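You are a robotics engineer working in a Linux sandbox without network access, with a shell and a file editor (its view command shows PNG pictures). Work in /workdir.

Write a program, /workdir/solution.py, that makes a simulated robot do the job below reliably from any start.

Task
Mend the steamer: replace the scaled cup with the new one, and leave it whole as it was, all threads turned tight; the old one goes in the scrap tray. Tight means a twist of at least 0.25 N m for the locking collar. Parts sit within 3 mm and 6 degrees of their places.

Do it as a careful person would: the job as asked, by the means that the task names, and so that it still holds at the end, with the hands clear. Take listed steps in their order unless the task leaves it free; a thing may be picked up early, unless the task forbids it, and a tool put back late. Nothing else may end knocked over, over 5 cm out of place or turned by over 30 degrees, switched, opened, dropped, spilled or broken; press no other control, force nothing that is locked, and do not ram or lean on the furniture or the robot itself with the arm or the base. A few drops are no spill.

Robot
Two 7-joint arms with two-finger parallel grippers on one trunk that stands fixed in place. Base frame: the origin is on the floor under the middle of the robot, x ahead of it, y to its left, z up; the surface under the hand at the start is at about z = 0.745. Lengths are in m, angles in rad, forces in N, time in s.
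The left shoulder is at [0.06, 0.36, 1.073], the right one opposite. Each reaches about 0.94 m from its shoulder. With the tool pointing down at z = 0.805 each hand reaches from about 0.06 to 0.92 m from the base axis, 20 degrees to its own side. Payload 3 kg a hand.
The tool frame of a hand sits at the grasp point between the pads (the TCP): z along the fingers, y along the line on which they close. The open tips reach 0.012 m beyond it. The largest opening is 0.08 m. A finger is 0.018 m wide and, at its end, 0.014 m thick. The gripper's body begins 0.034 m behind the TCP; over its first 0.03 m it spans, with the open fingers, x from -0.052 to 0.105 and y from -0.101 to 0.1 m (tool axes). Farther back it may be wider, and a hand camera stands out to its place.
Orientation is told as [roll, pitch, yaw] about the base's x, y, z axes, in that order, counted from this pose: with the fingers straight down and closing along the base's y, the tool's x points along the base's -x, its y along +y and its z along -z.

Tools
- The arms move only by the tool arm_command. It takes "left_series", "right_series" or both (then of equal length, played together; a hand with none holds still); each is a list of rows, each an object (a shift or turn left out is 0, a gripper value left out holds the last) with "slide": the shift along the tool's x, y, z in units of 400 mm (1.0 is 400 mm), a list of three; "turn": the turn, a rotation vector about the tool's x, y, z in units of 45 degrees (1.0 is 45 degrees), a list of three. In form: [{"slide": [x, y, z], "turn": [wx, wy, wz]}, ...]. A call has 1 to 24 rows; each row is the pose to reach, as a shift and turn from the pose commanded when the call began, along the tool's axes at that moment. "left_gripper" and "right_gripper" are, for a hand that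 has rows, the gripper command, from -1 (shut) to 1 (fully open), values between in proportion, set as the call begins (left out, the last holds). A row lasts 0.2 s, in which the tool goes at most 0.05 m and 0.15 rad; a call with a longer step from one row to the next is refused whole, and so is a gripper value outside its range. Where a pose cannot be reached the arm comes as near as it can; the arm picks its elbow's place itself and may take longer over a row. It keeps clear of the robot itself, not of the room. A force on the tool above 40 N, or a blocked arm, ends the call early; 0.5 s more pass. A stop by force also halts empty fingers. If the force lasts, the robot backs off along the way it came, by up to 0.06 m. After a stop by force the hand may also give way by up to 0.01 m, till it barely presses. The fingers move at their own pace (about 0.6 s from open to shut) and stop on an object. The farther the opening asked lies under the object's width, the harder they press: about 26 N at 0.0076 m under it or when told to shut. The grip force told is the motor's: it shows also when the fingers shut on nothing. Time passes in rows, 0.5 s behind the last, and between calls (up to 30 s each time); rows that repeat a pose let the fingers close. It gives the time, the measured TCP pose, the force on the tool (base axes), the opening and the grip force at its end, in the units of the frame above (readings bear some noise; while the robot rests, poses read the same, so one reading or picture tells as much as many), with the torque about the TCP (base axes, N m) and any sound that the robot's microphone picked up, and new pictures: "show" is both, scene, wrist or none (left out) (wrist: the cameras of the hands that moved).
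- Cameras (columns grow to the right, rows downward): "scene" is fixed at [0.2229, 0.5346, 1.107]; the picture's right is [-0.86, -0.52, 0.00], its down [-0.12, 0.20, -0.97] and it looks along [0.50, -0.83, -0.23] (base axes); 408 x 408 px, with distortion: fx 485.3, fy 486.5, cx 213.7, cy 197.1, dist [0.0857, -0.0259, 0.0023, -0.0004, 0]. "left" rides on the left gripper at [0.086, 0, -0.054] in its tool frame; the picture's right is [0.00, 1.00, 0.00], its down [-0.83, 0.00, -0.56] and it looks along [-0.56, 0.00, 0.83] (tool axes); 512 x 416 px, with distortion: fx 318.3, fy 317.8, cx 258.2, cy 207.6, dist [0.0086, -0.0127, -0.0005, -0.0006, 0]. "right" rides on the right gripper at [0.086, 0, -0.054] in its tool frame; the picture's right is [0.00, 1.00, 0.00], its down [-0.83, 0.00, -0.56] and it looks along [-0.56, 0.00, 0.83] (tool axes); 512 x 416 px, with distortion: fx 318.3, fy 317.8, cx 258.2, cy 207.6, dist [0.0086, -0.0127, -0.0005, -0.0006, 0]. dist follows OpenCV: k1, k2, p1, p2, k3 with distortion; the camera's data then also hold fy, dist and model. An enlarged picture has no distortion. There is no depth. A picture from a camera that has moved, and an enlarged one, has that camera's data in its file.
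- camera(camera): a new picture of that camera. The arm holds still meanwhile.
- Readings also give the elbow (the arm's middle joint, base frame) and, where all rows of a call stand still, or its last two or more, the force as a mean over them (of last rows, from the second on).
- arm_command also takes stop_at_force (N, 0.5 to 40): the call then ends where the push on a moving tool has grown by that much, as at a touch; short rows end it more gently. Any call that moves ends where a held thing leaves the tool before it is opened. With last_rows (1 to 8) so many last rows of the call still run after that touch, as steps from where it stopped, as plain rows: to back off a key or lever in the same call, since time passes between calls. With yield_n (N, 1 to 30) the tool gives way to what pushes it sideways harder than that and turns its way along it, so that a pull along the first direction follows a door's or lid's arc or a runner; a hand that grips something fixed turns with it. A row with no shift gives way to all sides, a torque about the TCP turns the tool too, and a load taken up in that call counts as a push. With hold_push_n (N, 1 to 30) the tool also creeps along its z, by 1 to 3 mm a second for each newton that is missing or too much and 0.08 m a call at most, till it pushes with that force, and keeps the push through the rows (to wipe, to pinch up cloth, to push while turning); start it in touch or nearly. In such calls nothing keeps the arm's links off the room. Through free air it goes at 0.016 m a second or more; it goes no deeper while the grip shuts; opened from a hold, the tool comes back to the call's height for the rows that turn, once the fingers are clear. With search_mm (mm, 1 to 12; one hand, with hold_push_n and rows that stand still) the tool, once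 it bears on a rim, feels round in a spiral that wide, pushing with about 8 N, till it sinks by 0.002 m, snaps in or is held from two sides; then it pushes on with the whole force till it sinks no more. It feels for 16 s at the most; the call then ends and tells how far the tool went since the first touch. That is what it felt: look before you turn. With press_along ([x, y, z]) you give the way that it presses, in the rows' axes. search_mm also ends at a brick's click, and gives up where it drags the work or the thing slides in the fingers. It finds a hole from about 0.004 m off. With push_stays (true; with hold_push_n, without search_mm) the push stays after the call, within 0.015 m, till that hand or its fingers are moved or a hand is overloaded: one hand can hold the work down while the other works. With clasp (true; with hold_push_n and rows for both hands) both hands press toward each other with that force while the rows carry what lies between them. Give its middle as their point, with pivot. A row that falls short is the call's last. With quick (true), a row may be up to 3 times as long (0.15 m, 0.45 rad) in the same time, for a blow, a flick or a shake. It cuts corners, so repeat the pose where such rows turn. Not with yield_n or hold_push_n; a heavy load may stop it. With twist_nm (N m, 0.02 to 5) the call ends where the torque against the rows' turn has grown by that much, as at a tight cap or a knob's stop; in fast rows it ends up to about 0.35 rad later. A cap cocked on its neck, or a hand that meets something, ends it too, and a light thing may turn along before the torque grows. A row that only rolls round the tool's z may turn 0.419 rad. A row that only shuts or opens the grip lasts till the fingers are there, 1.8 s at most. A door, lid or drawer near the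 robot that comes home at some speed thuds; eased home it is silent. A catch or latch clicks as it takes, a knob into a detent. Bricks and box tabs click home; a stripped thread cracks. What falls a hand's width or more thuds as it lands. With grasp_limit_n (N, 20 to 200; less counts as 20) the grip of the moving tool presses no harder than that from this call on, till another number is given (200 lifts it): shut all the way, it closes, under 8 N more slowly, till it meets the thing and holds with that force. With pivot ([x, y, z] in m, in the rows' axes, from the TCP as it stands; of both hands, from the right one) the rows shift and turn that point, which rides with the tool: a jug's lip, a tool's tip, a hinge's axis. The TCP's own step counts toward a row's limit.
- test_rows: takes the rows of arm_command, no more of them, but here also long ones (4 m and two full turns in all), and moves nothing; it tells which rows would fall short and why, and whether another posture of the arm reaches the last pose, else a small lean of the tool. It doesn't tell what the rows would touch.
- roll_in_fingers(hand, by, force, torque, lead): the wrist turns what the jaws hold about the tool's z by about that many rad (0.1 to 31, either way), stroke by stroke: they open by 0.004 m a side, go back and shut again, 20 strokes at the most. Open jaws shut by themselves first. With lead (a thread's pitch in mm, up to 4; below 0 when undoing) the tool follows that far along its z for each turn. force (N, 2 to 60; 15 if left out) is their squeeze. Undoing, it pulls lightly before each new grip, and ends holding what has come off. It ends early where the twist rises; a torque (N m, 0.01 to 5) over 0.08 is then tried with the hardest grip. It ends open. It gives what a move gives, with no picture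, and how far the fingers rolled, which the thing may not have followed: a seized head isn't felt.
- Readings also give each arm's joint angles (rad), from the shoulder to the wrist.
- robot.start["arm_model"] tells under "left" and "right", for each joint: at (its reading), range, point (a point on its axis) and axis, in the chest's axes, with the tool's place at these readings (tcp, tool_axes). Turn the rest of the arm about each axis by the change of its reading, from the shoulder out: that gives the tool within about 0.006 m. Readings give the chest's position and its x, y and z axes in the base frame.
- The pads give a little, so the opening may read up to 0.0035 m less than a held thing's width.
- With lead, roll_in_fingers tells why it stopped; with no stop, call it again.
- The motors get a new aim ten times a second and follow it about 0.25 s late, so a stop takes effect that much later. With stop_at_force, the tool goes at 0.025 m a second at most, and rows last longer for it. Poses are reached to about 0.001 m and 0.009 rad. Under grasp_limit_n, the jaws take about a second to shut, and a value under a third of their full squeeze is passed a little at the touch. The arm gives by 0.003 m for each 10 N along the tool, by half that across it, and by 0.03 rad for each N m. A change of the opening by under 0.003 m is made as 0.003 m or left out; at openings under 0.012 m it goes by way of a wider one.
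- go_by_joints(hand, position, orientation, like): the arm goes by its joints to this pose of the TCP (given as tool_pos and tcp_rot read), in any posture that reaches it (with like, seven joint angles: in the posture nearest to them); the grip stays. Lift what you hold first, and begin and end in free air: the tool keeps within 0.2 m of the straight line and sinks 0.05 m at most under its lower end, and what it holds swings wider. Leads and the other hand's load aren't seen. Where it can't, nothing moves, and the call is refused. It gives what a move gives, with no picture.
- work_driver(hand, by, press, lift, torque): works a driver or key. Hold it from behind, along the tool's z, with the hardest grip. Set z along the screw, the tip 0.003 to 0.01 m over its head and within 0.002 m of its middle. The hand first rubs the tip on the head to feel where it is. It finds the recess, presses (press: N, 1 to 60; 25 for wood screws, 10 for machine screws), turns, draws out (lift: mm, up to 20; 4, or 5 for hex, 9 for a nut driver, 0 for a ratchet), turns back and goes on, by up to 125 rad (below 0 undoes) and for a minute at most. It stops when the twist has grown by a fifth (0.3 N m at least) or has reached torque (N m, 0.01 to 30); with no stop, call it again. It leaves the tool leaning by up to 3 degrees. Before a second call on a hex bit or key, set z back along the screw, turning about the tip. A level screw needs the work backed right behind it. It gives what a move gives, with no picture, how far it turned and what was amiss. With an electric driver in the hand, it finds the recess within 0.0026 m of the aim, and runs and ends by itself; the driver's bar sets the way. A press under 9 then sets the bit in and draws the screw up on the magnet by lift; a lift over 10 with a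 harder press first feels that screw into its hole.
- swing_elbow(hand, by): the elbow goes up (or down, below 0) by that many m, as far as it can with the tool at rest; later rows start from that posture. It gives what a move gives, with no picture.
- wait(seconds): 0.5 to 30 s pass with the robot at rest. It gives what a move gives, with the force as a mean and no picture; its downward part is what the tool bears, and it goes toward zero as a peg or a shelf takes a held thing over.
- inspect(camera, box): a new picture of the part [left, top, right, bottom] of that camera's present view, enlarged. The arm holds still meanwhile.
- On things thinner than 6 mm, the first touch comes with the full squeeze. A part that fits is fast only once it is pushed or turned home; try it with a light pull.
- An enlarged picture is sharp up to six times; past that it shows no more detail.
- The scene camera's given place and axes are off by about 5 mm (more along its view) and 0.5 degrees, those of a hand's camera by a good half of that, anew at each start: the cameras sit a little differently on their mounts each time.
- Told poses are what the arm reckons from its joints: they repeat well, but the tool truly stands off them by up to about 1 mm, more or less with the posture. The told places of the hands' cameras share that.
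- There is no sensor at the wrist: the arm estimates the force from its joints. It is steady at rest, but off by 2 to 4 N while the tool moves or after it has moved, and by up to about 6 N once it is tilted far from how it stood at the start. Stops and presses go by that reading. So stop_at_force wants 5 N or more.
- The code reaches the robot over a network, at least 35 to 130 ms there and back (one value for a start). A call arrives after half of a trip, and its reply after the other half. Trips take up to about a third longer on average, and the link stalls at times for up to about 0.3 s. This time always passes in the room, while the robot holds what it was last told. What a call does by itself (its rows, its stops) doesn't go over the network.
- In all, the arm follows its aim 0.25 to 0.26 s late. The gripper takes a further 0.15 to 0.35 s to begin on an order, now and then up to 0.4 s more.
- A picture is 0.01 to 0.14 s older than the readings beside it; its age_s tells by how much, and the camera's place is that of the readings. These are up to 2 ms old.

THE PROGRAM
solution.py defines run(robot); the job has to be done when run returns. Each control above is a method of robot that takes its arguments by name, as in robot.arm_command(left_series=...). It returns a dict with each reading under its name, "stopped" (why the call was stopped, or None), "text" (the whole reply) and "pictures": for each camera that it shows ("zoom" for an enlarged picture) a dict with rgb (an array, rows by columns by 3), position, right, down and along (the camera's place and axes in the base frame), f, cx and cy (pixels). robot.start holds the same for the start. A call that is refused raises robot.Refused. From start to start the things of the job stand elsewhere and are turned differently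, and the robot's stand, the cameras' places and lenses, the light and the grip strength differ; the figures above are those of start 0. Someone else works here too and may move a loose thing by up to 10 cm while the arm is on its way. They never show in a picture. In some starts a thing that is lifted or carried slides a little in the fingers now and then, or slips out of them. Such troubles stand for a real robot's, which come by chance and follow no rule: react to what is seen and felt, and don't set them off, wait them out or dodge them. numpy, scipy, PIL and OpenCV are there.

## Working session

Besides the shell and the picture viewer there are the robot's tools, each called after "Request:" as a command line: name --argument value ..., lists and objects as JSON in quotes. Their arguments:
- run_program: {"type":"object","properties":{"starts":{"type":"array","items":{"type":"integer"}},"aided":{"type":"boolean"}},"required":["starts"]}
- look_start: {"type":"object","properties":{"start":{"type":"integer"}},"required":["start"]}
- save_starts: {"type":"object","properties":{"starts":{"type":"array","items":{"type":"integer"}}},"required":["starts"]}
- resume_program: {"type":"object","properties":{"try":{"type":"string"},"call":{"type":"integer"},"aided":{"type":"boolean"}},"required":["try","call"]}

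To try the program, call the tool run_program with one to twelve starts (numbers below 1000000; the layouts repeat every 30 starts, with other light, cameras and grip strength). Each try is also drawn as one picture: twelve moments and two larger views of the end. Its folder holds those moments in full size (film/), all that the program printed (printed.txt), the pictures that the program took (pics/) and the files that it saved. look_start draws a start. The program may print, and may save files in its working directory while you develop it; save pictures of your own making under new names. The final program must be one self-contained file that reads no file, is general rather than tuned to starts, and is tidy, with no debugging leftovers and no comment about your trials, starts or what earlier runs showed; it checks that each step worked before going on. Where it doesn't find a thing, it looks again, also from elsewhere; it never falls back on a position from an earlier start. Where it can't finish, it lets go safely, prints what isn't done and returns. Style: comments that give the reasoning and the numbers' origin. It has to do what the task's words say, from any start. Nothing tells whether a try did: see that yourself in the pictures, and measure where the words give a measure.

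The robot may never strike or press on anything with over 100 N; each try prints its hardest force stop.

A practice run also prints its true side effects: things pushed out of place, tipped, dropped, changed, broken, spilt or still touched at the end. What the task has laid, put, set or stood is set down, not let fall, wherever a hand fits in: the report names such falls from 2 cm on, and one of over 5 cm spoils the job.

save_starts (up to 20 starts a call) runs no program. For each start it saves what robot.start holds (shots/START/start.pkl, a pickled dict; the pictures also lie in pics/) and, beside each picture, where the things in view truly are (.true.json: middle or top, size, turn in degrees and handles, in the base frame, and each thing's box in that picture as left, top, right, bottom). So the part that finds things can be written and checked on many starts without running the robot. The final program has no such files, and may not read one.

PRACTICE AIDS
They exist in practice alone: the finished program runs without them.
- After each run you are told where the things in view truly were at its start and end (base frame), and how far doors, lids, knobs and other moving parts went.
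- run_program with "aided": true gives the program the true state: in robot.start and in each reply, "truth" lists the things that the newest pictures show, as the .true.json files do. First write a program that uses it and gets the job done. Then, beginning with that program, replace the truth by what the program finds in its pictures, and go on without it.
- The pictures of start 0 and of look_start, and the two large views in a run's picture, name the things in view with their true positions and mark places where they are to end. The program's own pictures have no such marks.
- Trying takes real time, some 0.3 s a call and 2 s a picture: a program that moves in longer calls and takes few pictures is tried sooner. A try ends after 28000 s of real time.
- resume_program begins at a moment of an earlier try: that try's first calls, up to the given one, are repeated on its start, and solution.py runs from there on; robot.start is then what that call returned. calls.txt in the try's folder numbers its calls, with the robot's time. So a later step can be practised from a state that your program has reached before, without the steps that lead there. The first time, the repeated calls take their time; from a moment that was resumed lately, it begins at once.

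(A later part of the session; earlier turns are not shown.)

```bash
cd /workdir; ls; ls src dev; wc -l src/*.py; cat dev/build.sh; cat dev/trace.py; cat src/a_head.py src/b_shapes.py
```

```text
dev
pics
runs
shots
solution.py
src
start0
dev:
ba.pkl
ba.py
build.sh
e1.py
e10.py
e11.py
e12.py
e13.py
e14.py
e15.py
e2.py
e3.py
e4.py
e5.py
e6.py
e7.py
e8.py
e9.py
last.sh
left0.png
left1.png
lib0.py
m.png
m2.png
mk.sh
mont.py
ortho.py
ov.py
prof.py
right0.png
right1.png
scene0.png
scene1.png
shapes.py
side.py
summ.py
t1.py
trace.py
vis.py

src:
a_head.py
b_shapes.py
c_vision.py
d_arm.py
e_job.py
   48 src/a_head.py
  136 src/b_shapes.py
  229 src/c_vision.py
  139 src/d_arm.py
  496 src/e_job.py
 1048 total
#!/bin/bash
cd /workdir; cat src/[a-e]_*.py "$@" > solution.py; python3 -m pyflakes solution.py 2>/dev/null; python3 -c "import ast;ast.parse(open('solution.py').read())"

# ---- development tracing (not part of the final program)
import sys as _sys, time as _time, pickle as _pickle
def _f(v,n=4): return '['+' '.join(f'%.{n}f'%x for x in v)+']'
class _Proxy:
    def __init__(s,r): s.r=r; s.start=r.start; s.Refused=r.Refused; s.n=0; s.truth={}
    def __getattr__(s,name):
        def call(**k):
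            o=getattr(s.r,name)(**k); s.n+=1
            fr=_sys._getframe(1); names=[]
            while fr and len(names)<5:
                if fr.f_code.co_name not in('play','move','<lambda>','<listcomp>','look'): names.append(fr.f_code.co_name)
                fr=fr.f_back
            h=k.get('camera') or k.get('hand') or ('left' if 'left_series' in k else 'right')
            if name in('camera','inspect'):
                s.truth={t['name']:t for t in o.get('truth') or [] if 'centre' in t}
                print(f'#{s.n} pic {h}','<'.join(names[:3]),' '.join(f"{n.split()[-1] if 'cup' not in n else n[:3]}={_f(t['centre'],3)}{t['tilt'] or ''}y{t['yaw']:.0f}" for n,t in s.truth.items() if n not in('leaflet','grey work board','vent lid')))
            else:
                L=[l for l in o['text'].split('\n') if not l.startswith(('left_','right_','chest','t:','truth','pictures')) and 'joints allow' not in l and 'stops so far' not in l]
                L=' | '.join(L).replace("; the commanded pose now lies on the row's line, as far along as the tool got",'').replace('the force on the tool changed by as much as was asked','force')
                print(f'#{s.n} {o["t"]} {h[0]}','<'.join(names[:3]),_f(o[h+'_tool_pos']),_f(o[h+'_tcp_rot'],2),'F',_f(o[h+'_force'],0),'Tz %.2f'%o[h+'_torque'][2],'w',o[h+'_grip_width'],'el %.2f'%o[h+'_elbow'][1],L[:300])
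            return o
        return call
def _wrap(name,show):
    f=globals()[name]
    def g(*a,**k):
        r=f(*a,**k)
        if _sys._getframe(1).f_code.co_name!='find_held' and _sys._getframe(2).f_code.co_name!='find_held' and _sys._getframe(3).f_code.co_name!='find_held': print('      ',name,show(r,a))
        return r
    globals()[name]=g
_wrap('fit',lambda r,a:'%.2f %s'%(r[0],_f(r[1].foot)))
_wrap('find_held',lambda r,a:'%.2f %s tilt %.1f  shift %s'%(r[0],_f(r[1].foot),np.degrees(r[1].tilt),_f((r[1].foot-a[2].foot)@a[3].frame*1e3,1)))
_wrap('calibrate',lambda r,a:'%.2f %s %s'%(r[0],_f(r[1]*1e3,1),_f(r[2].foot)))
_wrap('find_tray',lambda r,a:r)
_run=run
def run(robot):
    _run(_Proxy(robot))
"""Mend the steamer: take off hood, collar and basket, swap the cup, and build it up again.

Every part is round, so each is described by its section. The hand cameras match the outline
of that section to the edges in a picture, which gives a part's place to a few tenths of a
millimetre once a camera's error on its mount has been measured. The fits need that: the cup
has only 0.5 mm of play in the base.
"""
import cv2
import numpy as np
from scipy.spatial.transform import Rotation

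UP = np.array([0.0, 0.0, 1.0])
TABLE = 0.745           # given with the task
BOARD = TABLE + 0.0085  # the work board is a plate of that thickness
TRAY_FLOOR = BOARD + 0.004
TRAY_RIM = BOARD + 0.022


class Stuck(Exception):
    """A step cannot be finished."""


class Mishap(Exception):
    """A step went wrong in a way that a fresh look and a new try may put right."""


def turn(vector):
    """Rotation matrix (or a stack of them) of a rotation vector."""
    return Rotation.from_rotvec(vector).as_matrix()


def turn_of(matrix):
    return Rotation.from_matrix(matrix).as_rotvec()


def unit(vector):
    return vector / np.linalg.norm(vector, axis=-1, keepdims=True)


def apart(a, b):
    """Distance as seen from above."""
    return np.linalg.norm((np.asarray(a)[..., :2] - np.asarray(b)[..., :2]), axis=-1)


def lattice(*axes):
    return np.stack(np.meshgrid(*axes, indexing='ij'), axis=-1).reshape(-1, len(axes))


# ---------------------------------------------------------------------------------- the parts

class Pose:
    """Where a round part is: the middle of its foot, and a frame whose z is its axis."""

    def __init__(self, foot, frame=np.eye(3)):
        self.foot, self.frame = np.array(foot, float), frame

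    def to_world(self, points):
        return points @ self.frame.T + self.foot

    def to_local(self, points):
        return (points - self.foot) @ self.frame

    def moved(self, step):
        """Shifted by step[:3] and turned about the foot by step[3:], in base axes."""
        return Pose(self.foot + step[:3], turn(step[3:]) @ self.frame)

    def raised(self, height):
        return Pose(self.to_world(height * UP), self.frame)

    @property
    def axis(self):
        return self.frame[:, 2]

    @property
    def tilt(self):
        return np.arccos(np.clip(self.axis[2], -1, 1))


# What a corner of a section shows in a picture: an edge only where it is the silhouette,
# an edge from wherever it is seen, or nothing to rely on.
SOFT, SHARP, NONE = range(3)


class Shape:
    """A solid of revolution, from the corners (radius mm, height mm, kind) of its section."""

    CELL = 0.00025

    def __init__(self, *corners):
        self.section = np.array([corner[:2] for corner in corners]) / 1000
        self.kinds = [corner[2] for corner in corners]
        self.radius, self.height = self.section.max(axis=0)
        solid = np.zeros((int(self.height / self.CELL) + 4, int(self.radius / self.CELL) + 4), np.uint8)
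        cv2.fillPoly(solid, [np.round(self.section / self.CELL).astype(np.int32) + [0, 1]], 1)
        # A cell smaller all round, so that a ray which only grazes the surface is not hidden.
        self.solid = cv2.erode(solid, np.ones((3, 3), np.uint8)) > 0
        self.skin = np.vstack([np.linspace(a, b, int(np.linalg.norm(b - a) / 0.005) + 1, endpoint=False)
                               for a, b in zip(self.section, self.section[1:])])

    def distance(self, points):
        """From points (in its own frame) to its surface."""
        flat = np.c_[np.hypot(points[:, 0], points[:, 1]), points[:, 2]]
        return np.linalg.norm(flat[:, None] - self.skin, axis=2).min(axis=1)

    def surface(self):
        """Points spread over it, for keeping it clear of other things."""
        r, z, angle = *self.skin[::2].T[:, :, None], np.linspace(0, 2 * np.pi, 12, endpoint=False)
        return np.stack([r * np.cos(angle), r * np.sin(angle), z + 0 * angle], axis=-1).reshape(-1, 3)

    def hides(self, points, eye):
        """Which points lie behind the solid as seen from the eye (both in its own frame)."""
        rays = unit(eye - points)
        middle, size = self.height / 2 * UP, np.hypot(self.radius, self.height / 2)
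        nearest = ((middle - points) * rays).sum(axis=1)
        passes = np.linalg.norm(points + nearest[:, None] * rays - middle, axis=1) < size
        steps = np.maximum(nearest[passes, None] + np.arange(-size, size, 0.001), 0.002)
        way = points[passes, None] + steps[..., None] * rays[passes, None]
        rows = np.round(way[..., 2] / self.CELL).astype(int) + 1
        cols = np.round(np.hypot(way[..., 0], way[..., 1]) / self.CELL).astype(int)
        passes[passes] = self.solid[np.clip(rows, 0, self.solid.shape[0] - 1),
                                    np.minimum(cols, self.solid.shape[1] - 1)].any(axis=1)
        return passes

    def edges(self, eye, spacing):
        """Points and directions of the edges that an eye would see if nothing hid them."""
        along = unit(np.diff(self.section, axis=0))
        normals = np.c_[along[:, 1], -along[:, 0]]
        away, bearing = max(np.hypot(eye[0], eye[1]), 1e-6), np.arctan2(eye[1], eye[0])
        points, directions = [], []
        for i in range(1, len(self.section) - 1):
            (r, z), kind = self.section[i], self.kinds[i]
            if kind == SHARP or (kind == SOFT and along[i] @ normals[i - 1] < 0):
                # The corner's circle is a silhouette where just one of its two faces is seen.
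                angle = np.linspace(0, 2 * np.pi, int(2 * np.pi * r / spacing) + 8, endpoint=False)
                sight = np.c_[away * np.cos(angle) - r, np.full(len(angle), eye[2] - z)]
                before, after = sight @ normals[i - 1] > 0, sight @ normals[i] > 0
                angle = angle[before | after if kind == SHARP else before != after] + bearing
                points.append(np.c_[r * np.cos(angle), r * np.sin(angle), np.full(len(angle), z)])
                directions.append(np.c_[-np.sin(angle), np.cos(angle), np.zeros(len(angle))])
            if NONE not in self.kinds[i:i + 2] and normals[i, 0] > 0.1:
                # An outer face has two straight silhouettes, where the sight is tangent to it.
                cosine = (r - normals[i, 1] / normals[i, 0] * (eye[2] - z)) / away
                side = self.section[i + 1] - self.section[i]
                count = int(np.linalg.norm(side) / spacing + 0.7)
                if abs(cosine) < 1 and count:
                    line = self.section[i] + np.outer((np.arange(count) + 0.5) / count, side)
                    for angle in bearing + np.arccos(cosine) * np.array([1, -1]):
                        plane = np.array([[np.cos(angle), np.sin(angle), 0], UP])
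                        points.append(line @ plane)
                        directions.append(np.tile(along[i] @ plane, (count, 1)))
        return np.vstack(points), np.vstack(directions)


# The sections were measured from pictures taken all round each part.
BASE = Shape((0, 0, NONE), (60, 0, NONE), (60, 4, NONE), (64.2, 4.5, SOFT), (64, 11.5, NONE),
             (63.7, 12.6, SHARP), (63.4, 22, SOFT), (62.6, 32, SOFT), (62.1, 38, SOFT), (58.6, 48, SOFT),
             (51.8, 61, SOFT), (48.2, 68.5, SOFT), (46, 71.7, SOFT), (34, 74.5, NONE), (32.5, 75, NONE),
             (32.3, 85.3, SOFT), (28, 85, NONE), (26.4, 83.8, SHARP), (26.5, 45, NONE), (0, 45, NONE))
CUP = Shape((0, 0, NONE), (25.8, 0, SOFT), (26, 53.9, SHARP), (23, 53.9, SHARP), (23, 3, NONE), (0, 3, NONE))
BASKET = Shape((0, 0, NONE), (21.5, 0, SOFT), (22, 16, SOFT), (26.2, 16.4, SOFT), (26, 28, NONE),
               (25, 28.1, NONE), (24.8, 31.3, SHARP), (4, 31.5, NONE), (4, 37, NONE), (6.9, 37.3, SOFT),
               (6.5, 49, SOFT), (0, 49, NONE))  # with the vent lid on it
COLLAR = Shape((0, 0, NONE), (37.4, 0, SOFT), (37.6, 14, SOFT), (30.8, 21.5, SOFT), (30.6, 43.3, SOFT),
               (27.4, 43.6, SOFT), (27.6, 60, SOFT), (23.2, 61.2, SOFT), (22.7, 73, SOFT), (18.8, 73, SHARP),
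               (19, 30, NONE), (0, 30, NONE))
HOOD = Shape((0, 0, NONE), (26, 0, SOFT), (26, 18, SOFT), (59.5, 84.5, SOFT), (62.2, 84.6, SOFT),
             (62.9, 87.5, SOFT), (61.5, 89.5, SOFT), (60, 89.4, SOFT), (58.9, 88.4, SOFT), (58.4, 86.9, SOFT),
             (58, 85, NONE), (24, 19, NONE), (0, 19, NONE))
HOOD_SLOPE = np.arctan2(59.5 - 26, 84.5 - 18)  # of its wall, from the vertical


class Part:
    """A part that gets carried. Heights are those of its foot above the base's foot."""

    def __init__(self, name, shape, seat, entry, grip_height, width, grip_radius=0.0):
        self.name, self.shape = name, shape
        self.seat = seat                # where it sits when it is put on
        self.entry = entry              # where it first meets what it goes on or into
        self.grip_height = grip_height  # of the TCP above its foot
        self.grip_radius = grip_radius  # of the TCP from its axis
        self.width = width              # between the pads
        self.pose = None                # while it is off the steamer and in no hand
```

```bash
cd /workdir; cat src/c_vision.py
```

```text
# ------------------------------------------------------------------------------------- seeing

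# A body is a list of (shape, height of its foot) on one axis. Blockers are (shape, pose).

class View:
    """A picture with its camera's geometry; `mount` is the camera's shift and turn on its mount."""

    def __init__(self, picture, mount):
        self.picture = picture
        self.remount(mount)
        smooth = cv2.GaussianBlur(picture['rgb'].astype(np.float32) / 255, (0, 0), 0.9)
        self.lab = cv2.cvtColor(smooth, cv2.COLOR_RGB2Lab)
        self.dx = cv2.Sobel(self.lab, cv2.CV_32F, 1, 0, scale=1 / 8)
        self.dy = cv2.Sobel(self.lab, cv2.CV_32F, 0, 1, scale=1 / 8)
        # The edges' direction as a doubled angle. Any slope well over the sensor's noise (1.5
        # Lab units a pixel) counts in full, so light and contrast hardly matter.
        slope = self.dx + 1j * self.dy
        self.grain = (slope ** 2).sum(axis=2) / ((abs(slope) ** 2).sum(axis=2) + 1.5 ** 2)

    def remount(self, mount):
        told = np.array([self.picture[key] for key in ('right', 'down', 'along')])
        self.mount = mount
        self.eye = self.picture['position'] + mount[:3] @ told
        self.axes = turn(mount[3:]) @ told

    def shrunk(self, factor):
        p = self.picture
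        rgb = cv2.resize(p['rgb'], None, fx=1 / factor, fy=1 / factor, interpolation=cv2.INTER_AREA)
        return View(dict(p, rgb=rgb, f=p['f'] / factor, fy=p['fy'] / factor, cx=(p['cx'] + 0.5) / factor - 0.5,
                         cy=(p['cy'] + 0.5) / factor - 0.5), self.mount)

    def project(self, points):
        p = self.picture
        k1, k2, p1, p2, _ = p['dist']
        local = (points - self.eye) @ self.axes.T
        depth = np.maximum(local[..., 2], 1e-3)
        x, y = local[..., 0] / depth, local[..., 1] / depth
        r2 = np.minimum(x * x + y * y, 2.0)  # far outside the picture the lens model folds back
        gain = 1 + k1 * r2 + k2 * r2 * r2 + 2 * (p1 * y + p2 * x)
        return np.stack([p['cx'] + p['f'] * (x * gain + p2 * r2), p['cy'] + p['fy'] * (y * gain + p1 * r2)], axis=-1)

    def inside(self, pixels, margin=4):
        return ((pixels >= margin) & (pixels < np.array(self.grain.shape[::-1]) - 1 - margin)).all(axis=-1)

    @staticmethod
    def sample(image, pixels):
        return cv2.remap(image, pixels.astype(np.float32), None, cv2.INTER_CUBIC)

    def outline(self, body, pose, blockers=(), gap=4):
        """A body's visible edge points (in its own frame, `gap` px apart) and their normals in the picture."""
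        eye = pose.to_local(self.eye)
        spacing = gap * np.linalg.norm(eye) / self.picture['f']
        edges = [shape.edges(eye - height * UP, spacing) for shape, height in body]
        points = np.vstack([edge[0] + height * UP for edge, (_, height) in zip(edges, body)])
        directions = np.vstack([edge[1] for edge in edges])
        world = pose.to_world(points)
        pixels = self.project(world)
        seen = self.inside(pixels)
        for shape, where in [(shape, pose.raised(height)) for shape, height in body] + list(blockers):
            seen[seen] = ~shape.hides(where.to_local(world[seen]), where.to_local(self.eye))
        tangents = self.project(pose.to_world(points + 1e-4 * directions)) - pixels
        return points[seen], unit(tangents[seen, ::-1] * [1, -1] + 1e-12)

    def agreement(self, pixels, normals):
        """How well the picture's edges run along an outline: 0 by chance, 1 at best."""
        rows, cols = self.grain.shape
        u, v = np.round(np.moveaxis(pixels, -1, 0)).astype(int)
        grain = self.grain[np.clip(v, 0, rows - 1), np.clip(u, 0, cols - 1)] * self.inside(pixels, 0)
        return (grain * (normals[..., 0] - 1j * normals[..., 1]) ** 2).real.mean(axis=-1)

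    def match(self, pixels, normals, reach):
        """The picture's edge across each outline point, within about `reach` px, and its weight."""
        offsets = np.arange(-2 * reach, 2 * reach + 0.1, 0.25)
        lines = pixels[:, None] + offsets[:, None] * normals[:, None]
        strength = np.linalg.norm(self.sample(self.dx, lines) * normals[:, 0, None, None]
                                  + self.sample(self.dy, lines) * normals[:, 1, None, None], axis=2)
        left, mid, right, offsets = strength[:, :-2], strength[:, 1:-1], strength[:, 2:], offsets[1:-1]
        merit = mid * (mid >= left) * (mid > right) * np.exp(-0.5 * (offsets / reach) ** 2)
        best = np.arange(len(pixels)), merit.argmax(axis=1)
        left, mid, right = left[best], mid[best], right[best]
        peak = offsets[best[1]] + 0.125 * np.clip((right - left) / np.maximum(2 * mid - left - right, 1e-6), -1, 1)
        return pixels + peak[:, None] * normals, (merit[best] > 0) * mid ** 2 / (mid ** 2 + 3.0 ** 2)


FIXED = 1e-6  # the spread of a number that a fit is not to change
STANDING = np.array([0.005, 0.005, 0.001, FIXED, FIXED, FIXED])
FREE = np.array([0.005, 0.005, 0.005, 0.05, 0.05, 0.05])
FEW = 25      # fewer outline points than this prove nothing


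def solve(residuals, weights, start, sigma, scale):
    """Robust least squares for a few small corrections; `sigma` tells how large each may be."""
    x = start.copy()
    for _ in range(3):
        now = residuals(x)
        slopes = np.stack([(residuals(x + 1e-3 * step) - now) / 1e-3 for step in np.diag(sigma)], axis=1)
        trust = weights / (1 + (now / scale) ** 2)
        normal = slopes.T @ (slopes * trust[:, None]) + np.eye(len(x))
        x = x - sigma * np.linalg.solve(normal, slopes.T @ (trust * now) + x / sigma)
    return x


def fit(view, body, pose, sigma, blockers=()):
    """Settle a nearly right pose on the picture's edges. Gives (agreement, pose)."""
    step = np.zeros(6)
    for reach in (2.5, 1.5, 1.0):
        points, normals = view.outline(body, pose.moved(step), blockers)
        if len(points) < FEW:
            return 0.0, pose

        def pixels(x):
            return view.project(pose.moved(x).to_world(points))

        targets, weights = view.match(pixels(step), normals, reach)
        step = solve(lambda x: ((pixels(x) - targets) * normals).sum(axis=1), weights, step, sigma, 0.4 * reach)
    return view.agreement(pixels(step), normals), pose.moved(step)


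def slide(view, body, pose, span, blockers=()):
    """The best place for a body within `span` of a pose, at the same height. Gives (agreement, pose)."""
    points, normals = view.outline(body, pose, blockers, gap=8)
    if len(points) < FEW:
        return 0.0, pose
    # An edge is some 4 px wide in `grain`, so steps of 1.5 px cannot jump over it.
    count = int(span * view.picture['f'] / np.linalg.norm(pose.foot - view.eye) / 1.5) + 1
    steps = np.linspace(-span, span, 2 * count + 1)
    shifts = lattice(steps, steps, [0.0])
    scores = view.agreement(view.project(pose.to_world(points) + shifts[:, None]), normals)
    return scores.max(), Pose(pose.foot + shifts[scores.argmax()], pose.frame)


def scan(view, body, around, span, blockers=()):
    """Places within `span` of a pose where a body may be, the likeliest first."""
    # The outline changes with the place, so it is drawn anew for each tile of 40 mm.
    steps = 0.04 * np.arange(-round(span / 0.04), round(span / 0.04) + 1)
    tiles = [Pose(around.foot + shift, around.frame) for shift in lattice(steps, steps, [0.0])]
    found = [slide(view, body, tile, 0.02, blockers) for tile in tiles if view.inside(view.project(tile.foot))]
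    return sorted(found, key=lambda hit: -hit[0])


def calibrate(views, body, poses, mount):
    """A camera's error on its mount, from views of one body that stood still.

    `poses` are the places that each view alone gives. They differ because the error turns
    with the hand, and only the true mount makes them agree. Gives (worst agreement, mount, pose).
    """
    start = Pose(np.mean([pose.foot for pose in poses], axis=0) * [1, 1, 0] + BOARD * UP)
    sigma = np.array([0.004] * 3 + [0.007] * 3 + [0.01, 0.01, 0.0007])  # from the task's figures
    x = np.r_[mount, np.zeros(3)]
    for view in views:
        view.remount(mount)
    for reach in (2.0, 2.0, 1.5, 1.0):
        outlines = [view.outline(body, pose) for view, pose in zip(views, poses)]
        matches = [view.match(view.project(pose.to_world(points)), normals, reach)
                   for view, pose, (points, normals) in zip(views, poses, outlines)]

        def residuals(x):
            errors = []
            for view, (points, normals), (targets, _) in zip(views, outlines, matches):
                view.remount(x[:6])
                errors.append(((view.project(start.to_world(points) + x[6:]) - targets) * normals).sum(axis=1))
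            return np.concatenate(errors)

        weights = np.concatenate([weight for _, weight in matches])
        for scale in (10.0, 2.0, 0.4 * reach):
            x = solve(residuals, weights, x, sigma, scale)
        residuals(x)
        poses = [Pose(start.foot + x[6:])] * len(views)
    worst = min(view.agreement(view.project(poses[0].to_world(points)), normals)
                for view, (points, normals) in zip(views, outlines))
    return worst, x[:6], poses[0]


def find_held(view, body, pose, tool):
    """The pose of a held part that was at `pose` and may have slid. Gives (agreement, pose).

    The pads fix it across the fingers, so it can only have moved in their plane: it is sought
    there in a picture a third the size, whose edges are wide enough for steps of 1.5 mm.
    """
    coarse = view.shrunk(3)
    points, normals = coarse.outline(body, pose, gap=2)
    if len(points) < FEW:
        return 0.0, pose
    steps = np.arange(-8, 9) * 0.0015
    shifts = lattice(steps, [0.0], steps) @ tool.frame.T
    best = -1.0, pose
    for angle in np.arange(-14, 15) * 0.025:
        swing = turn(angle * tool.frame[:, 1])
        swung = Pose(tool.foot + swing @ (pose.foot - tool.foot), swing @ pose.frame)
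        scores = coarse.agreement(coarse.project(swung.to_world(points) + shifts[:, None]), normals)
        if scores.max() > best[0]:
            best = scores.max(), Pose(swung.foot + shifts[scores.argmax()], swung.frame)
    starts = pose, fit(coarse, body, best[1], FREE)[1]
    return max((fit(view, body, start, FREE) for start in starts), key=lambda hit: hit[0])


CELL = 0.0025
MAP_X, MAP_Y = np.arange(0.25, 1.05, CELL), np.arange(-0.75, 0.75, CELL)


def colour_map(view, height):
    """Strength and hue (degrees) of the Lab colour over the table, as it lies at that height."""
    pixels = view.project(lattice(MAP_X, MAP_Y, [height])).reshape(len(MAP_X), len(MAP_Y), 2)
    _, a, b = np.moveaxis(view.sample(view.lab, pixels), 2, 0)
    return np.hypot(a, b), np.degrees(np.arctan2(b, a))


def find_tray(view):
    """The middle of the floor of the red tray (110 x 130 mm), or None if it is not all seen."""
    # The tray's hue is about 40 degrees; the wood's is over 65, and the pink collar is too small.
    strength, hue = colour_map(view, TRAY_RIM)
    red = ((strength > 22) & (hue > 25) & (hue < 56)).astype(np.uint8)
    red = cv2.morphologyEx(red, cv2.MORPH_OPEN, np.ones((2, 2), np.uint8))
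    for contour in cv2.findContours(red, cv2.RETR_EXTERNAL, cv2.CHAIN_APPROX_SIMPLE)[0]:
        (col, line), size, _ = cv2.minAreaRect(contour)
        short, long = np.sort(size) * CELL
        if 0.098 < short < 0.14 and 0.118 < long < 0.16:
            return np.array([MAP_X[0] + line * CELL, MAP_Y[0] + col * CELL, TRAY_FLOOR])
    return None


def bare_spots(views):
    """Places with 55 mm of bare wood all round: the widest foot has a radius of 38 mm."""
    maps = [colour_map(view, TABLE) for view in views]
    wood = np.any([(strength > 20) & (hue > 60) & (hue < 100) for strength, hue in maps], axis=0)
    room = cv2.distanceTransform(np.pad(wood, 1).astype(np.uint8), cv2.DIST_L2, 5)[1:-1, 1:-1] * CELL
    return lattice(MAP_X[::4], MAP_Y[::4], [TABLE])[room[::4, ::4].ravel() > 0.055]
```

```bash
cd /workdir; cat src/d_arm.py
```

```text
# ------------------------------------------------------------------------------------- moving

DOWN = np.diag([-1.0, 1.0, -1.0])          # the tool's axes with the fingers straight down
CAMERA = np.array([0.086, 0.0, -0.054])    # in the tool's frame
OPEN = 0.08
EASY_REACH = 0.70   # shoulder to wrist; the two links add up to 0.719 m
NEAR_REACH = 0.30   # nearer than that the elbow has to swing out to the side


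def facing(heading, lean=0.0, spin=0.0):
    """Tool axes: the fingers lean toward `heading`, and the hand is spun about them."""
    return turn(heading * UP) @ turn([0, -lean, 0]) @ turn(spin * UP) @ DOWN


def row(shift=np.zeros(3), spin=np.zeros(3)):
    """A row of arm_command, from metres and radians."""
    return {'slide': (np.asarray(shift) / 0.4).tolist(), 'turn': (np.asarray(spin) / (np.pi / 4)).tolist()}


class Arm:
    """One arm, its camera and what it holds."""

    def __init__(self, robot, side):
        self.robot, self.side = robot, side
        self.outward = 1 if side == 'left' else -1
        self.shoulder = np.array([0.06, 0.36 * self.outward, 1.073])
        self.reply = robot.start
        self.mount, self.calibrated = np.zeros(6), False
        self.load = None   # the part in the fingers
        self.hold = None   # and its pose in the tool's frame

    def read(self, name):
        return np.array(self.reply[f'{self.side}_{name}'], float)

    @property
    def place(self):
        return self.read('tool_pos')

    @property
    def frame(self):
        return Rotation.from_euler('xyz', self.read('tcp_rot')).as_matrix() @ DOWN

    @property
    def width(self):
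        return float(self.read('grip_width'))

    def heard(self, sound):
        return any(line.startswith('heard') and sound in line for line in self.reply['text'].split('\n'))

    def heading(self, point):
        return np.arctan2(*(point - self.shoulder)[1::-1])

    def stretch(self, place, frame):
        """From the shoulder to the wrist, which lies 0.21 m behind the TCP and 0.088 m off its axis."""
        arm = place - 0.21 * frame[:, 2] - self.shoulder
        along = arm @ frame[:, 2]
        return np.hypot(along, np.linalg.norm(arm - along * frame[:, 2]) - 0.088)

    def load_pose(self, place=None, frame=None):
        tool = Pose(self.place, self.frame) if place is None else Pose(place, frame)
        return Pose(tool.to_world(self.hold.foot), tool.frame @ self.hold.frame)

    def note_load(self, pose):
        self.hold = Pose((pose.foot - self.place) @ self.frame, self.frame.T @ pose.frame)

    def points(self):
        """Points over the fingers, the gripper's body and the load, in the tool's frame."""
        half = self.width / 2 if self.load else 0.036
        fingers = [[x, side * (half + y), z] for x in (-0.009, 0.009) for side in (-1, 1)
                   for y, z in ((0, 0.012), (0.014, 0.012), (0.018, -0.005), (0.026, -0.02))]
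        bar = lattice([-0.035, 0, 0.035], np.linspace(-0.1, 0.1, 9), [-0.034, -0.064])
        camera = lattice([-0.052, 0.06, 0.083, 0.105], [-0.03, 0, 0.03], [-0.034, -0.064])
        load = self.hold.to_world(self.load.shape.surface()) if self.load else np.zeros((0, 3))
        return np.vstack([fingers, bar, camera, load])

    def play(self, rows, opening=None, **options):
        """Run rows; tells whether the call was stopped. Notices a load that has got away."""
        options[f'{self.side}_series'] = rows
        if opening is not None:
            options[f'{self.side}_gripper'] = 2 * opening / OPEN - 1
        self.reply = self.robot.arm_command(**options)
        if self.load and not self.grips(self.load):
            part, self.load = self.load, None
            part.pose = self.load_pose()
            raise Mishap(f'the {part.name} slipped out of the fingers')
        return bool(self.reply['stopped'])

    def grips(self, part):
        """The pads give by up to 3.5 mm, and a stepped part may sit on a narrower step."""
        return max(part.width - 0.012, 0.001) < self.width < part.width + 0.008

    def set_fingers(self, opening):
        self.play([row()], opening)

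    def move(self, place, frame=None, pace=0.04, **options):
        """In a straight line from the measured pose, `pace` m a row; tells whether it was stopped."""
        frame = self.frame if frame is None else frame
        while True:
            shift, spin = (place - self.place) @ self.frame, turn_of(self.frame.T @ frame)
            count = int(max(np.linalg.norm(shift) / pace, np.linalg.norm(spin) / 0.13)) + 1
            shares = np.minimum(np.arange(1, min(count + 1, 24) + 1) / count, 1)  # the last row settles
            stopped = self.play([row(share * shift, share * spin) for share in shares], **options)
            if stopped or count < 24:
                return stopped

    def go(self, place, frame=None, pace=0.04, within=0.003):
        """A move through free air, which has to arrive."""
        frame = self.frame if frame is None else frame
        for _ in range(3):
            if self.move(place, frame, pace):
                raise Mishap(f'the {self.side} arm was stopped: {self.reply["stopped"]}')
            miss = np.linalg.norm(place - self.place)
            if miss < within:
                return
        if miss > 0.005:
            raise Mishap(f'the {self.side} arm cannot get to {place.round(2)}')

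    def roll(self, angle, pace, **options):
        """Turn about the tool's axis; over 0 is anticlockwise seen from above. Gives (stopped, angle)."""
        before = self.frame
        count = int(np.ceil(abs(angle) / pace))
        stopped = self.play([row(spin=-angle * UP * (i + 1) / count) for i in range(count)], **options)
        turned = turn_of(self.frame @ before.T)[2]
        return stopped, turned + 2 * np.pi * round((angle / 2 - turned) / (2 * np.pi))

    def press(self, force, rows=6):
        """Bear straight down with that force."""
        self.play([row()] * rows, hold_push_n=force, press_along=(-UP @ self.frame).tolist())

    def tuck_elbow(self):
        """Bring the elbow back over the arm if it has wandered outward, where there may be a wall."""
        across = np.cross(UP, unit((self.place - self.shoulder) * [1, 1, 0])) * self.outward
        if (self.read('elbow') - self.shoulder) @ across > 0.06:
            self.reply = self.robot.swing_elbow(hand=self.side, by=0.1)

    def look(self):
        return View(self.robot.camera(camera=self.side)['pictures'][self.side], self.mount)
```

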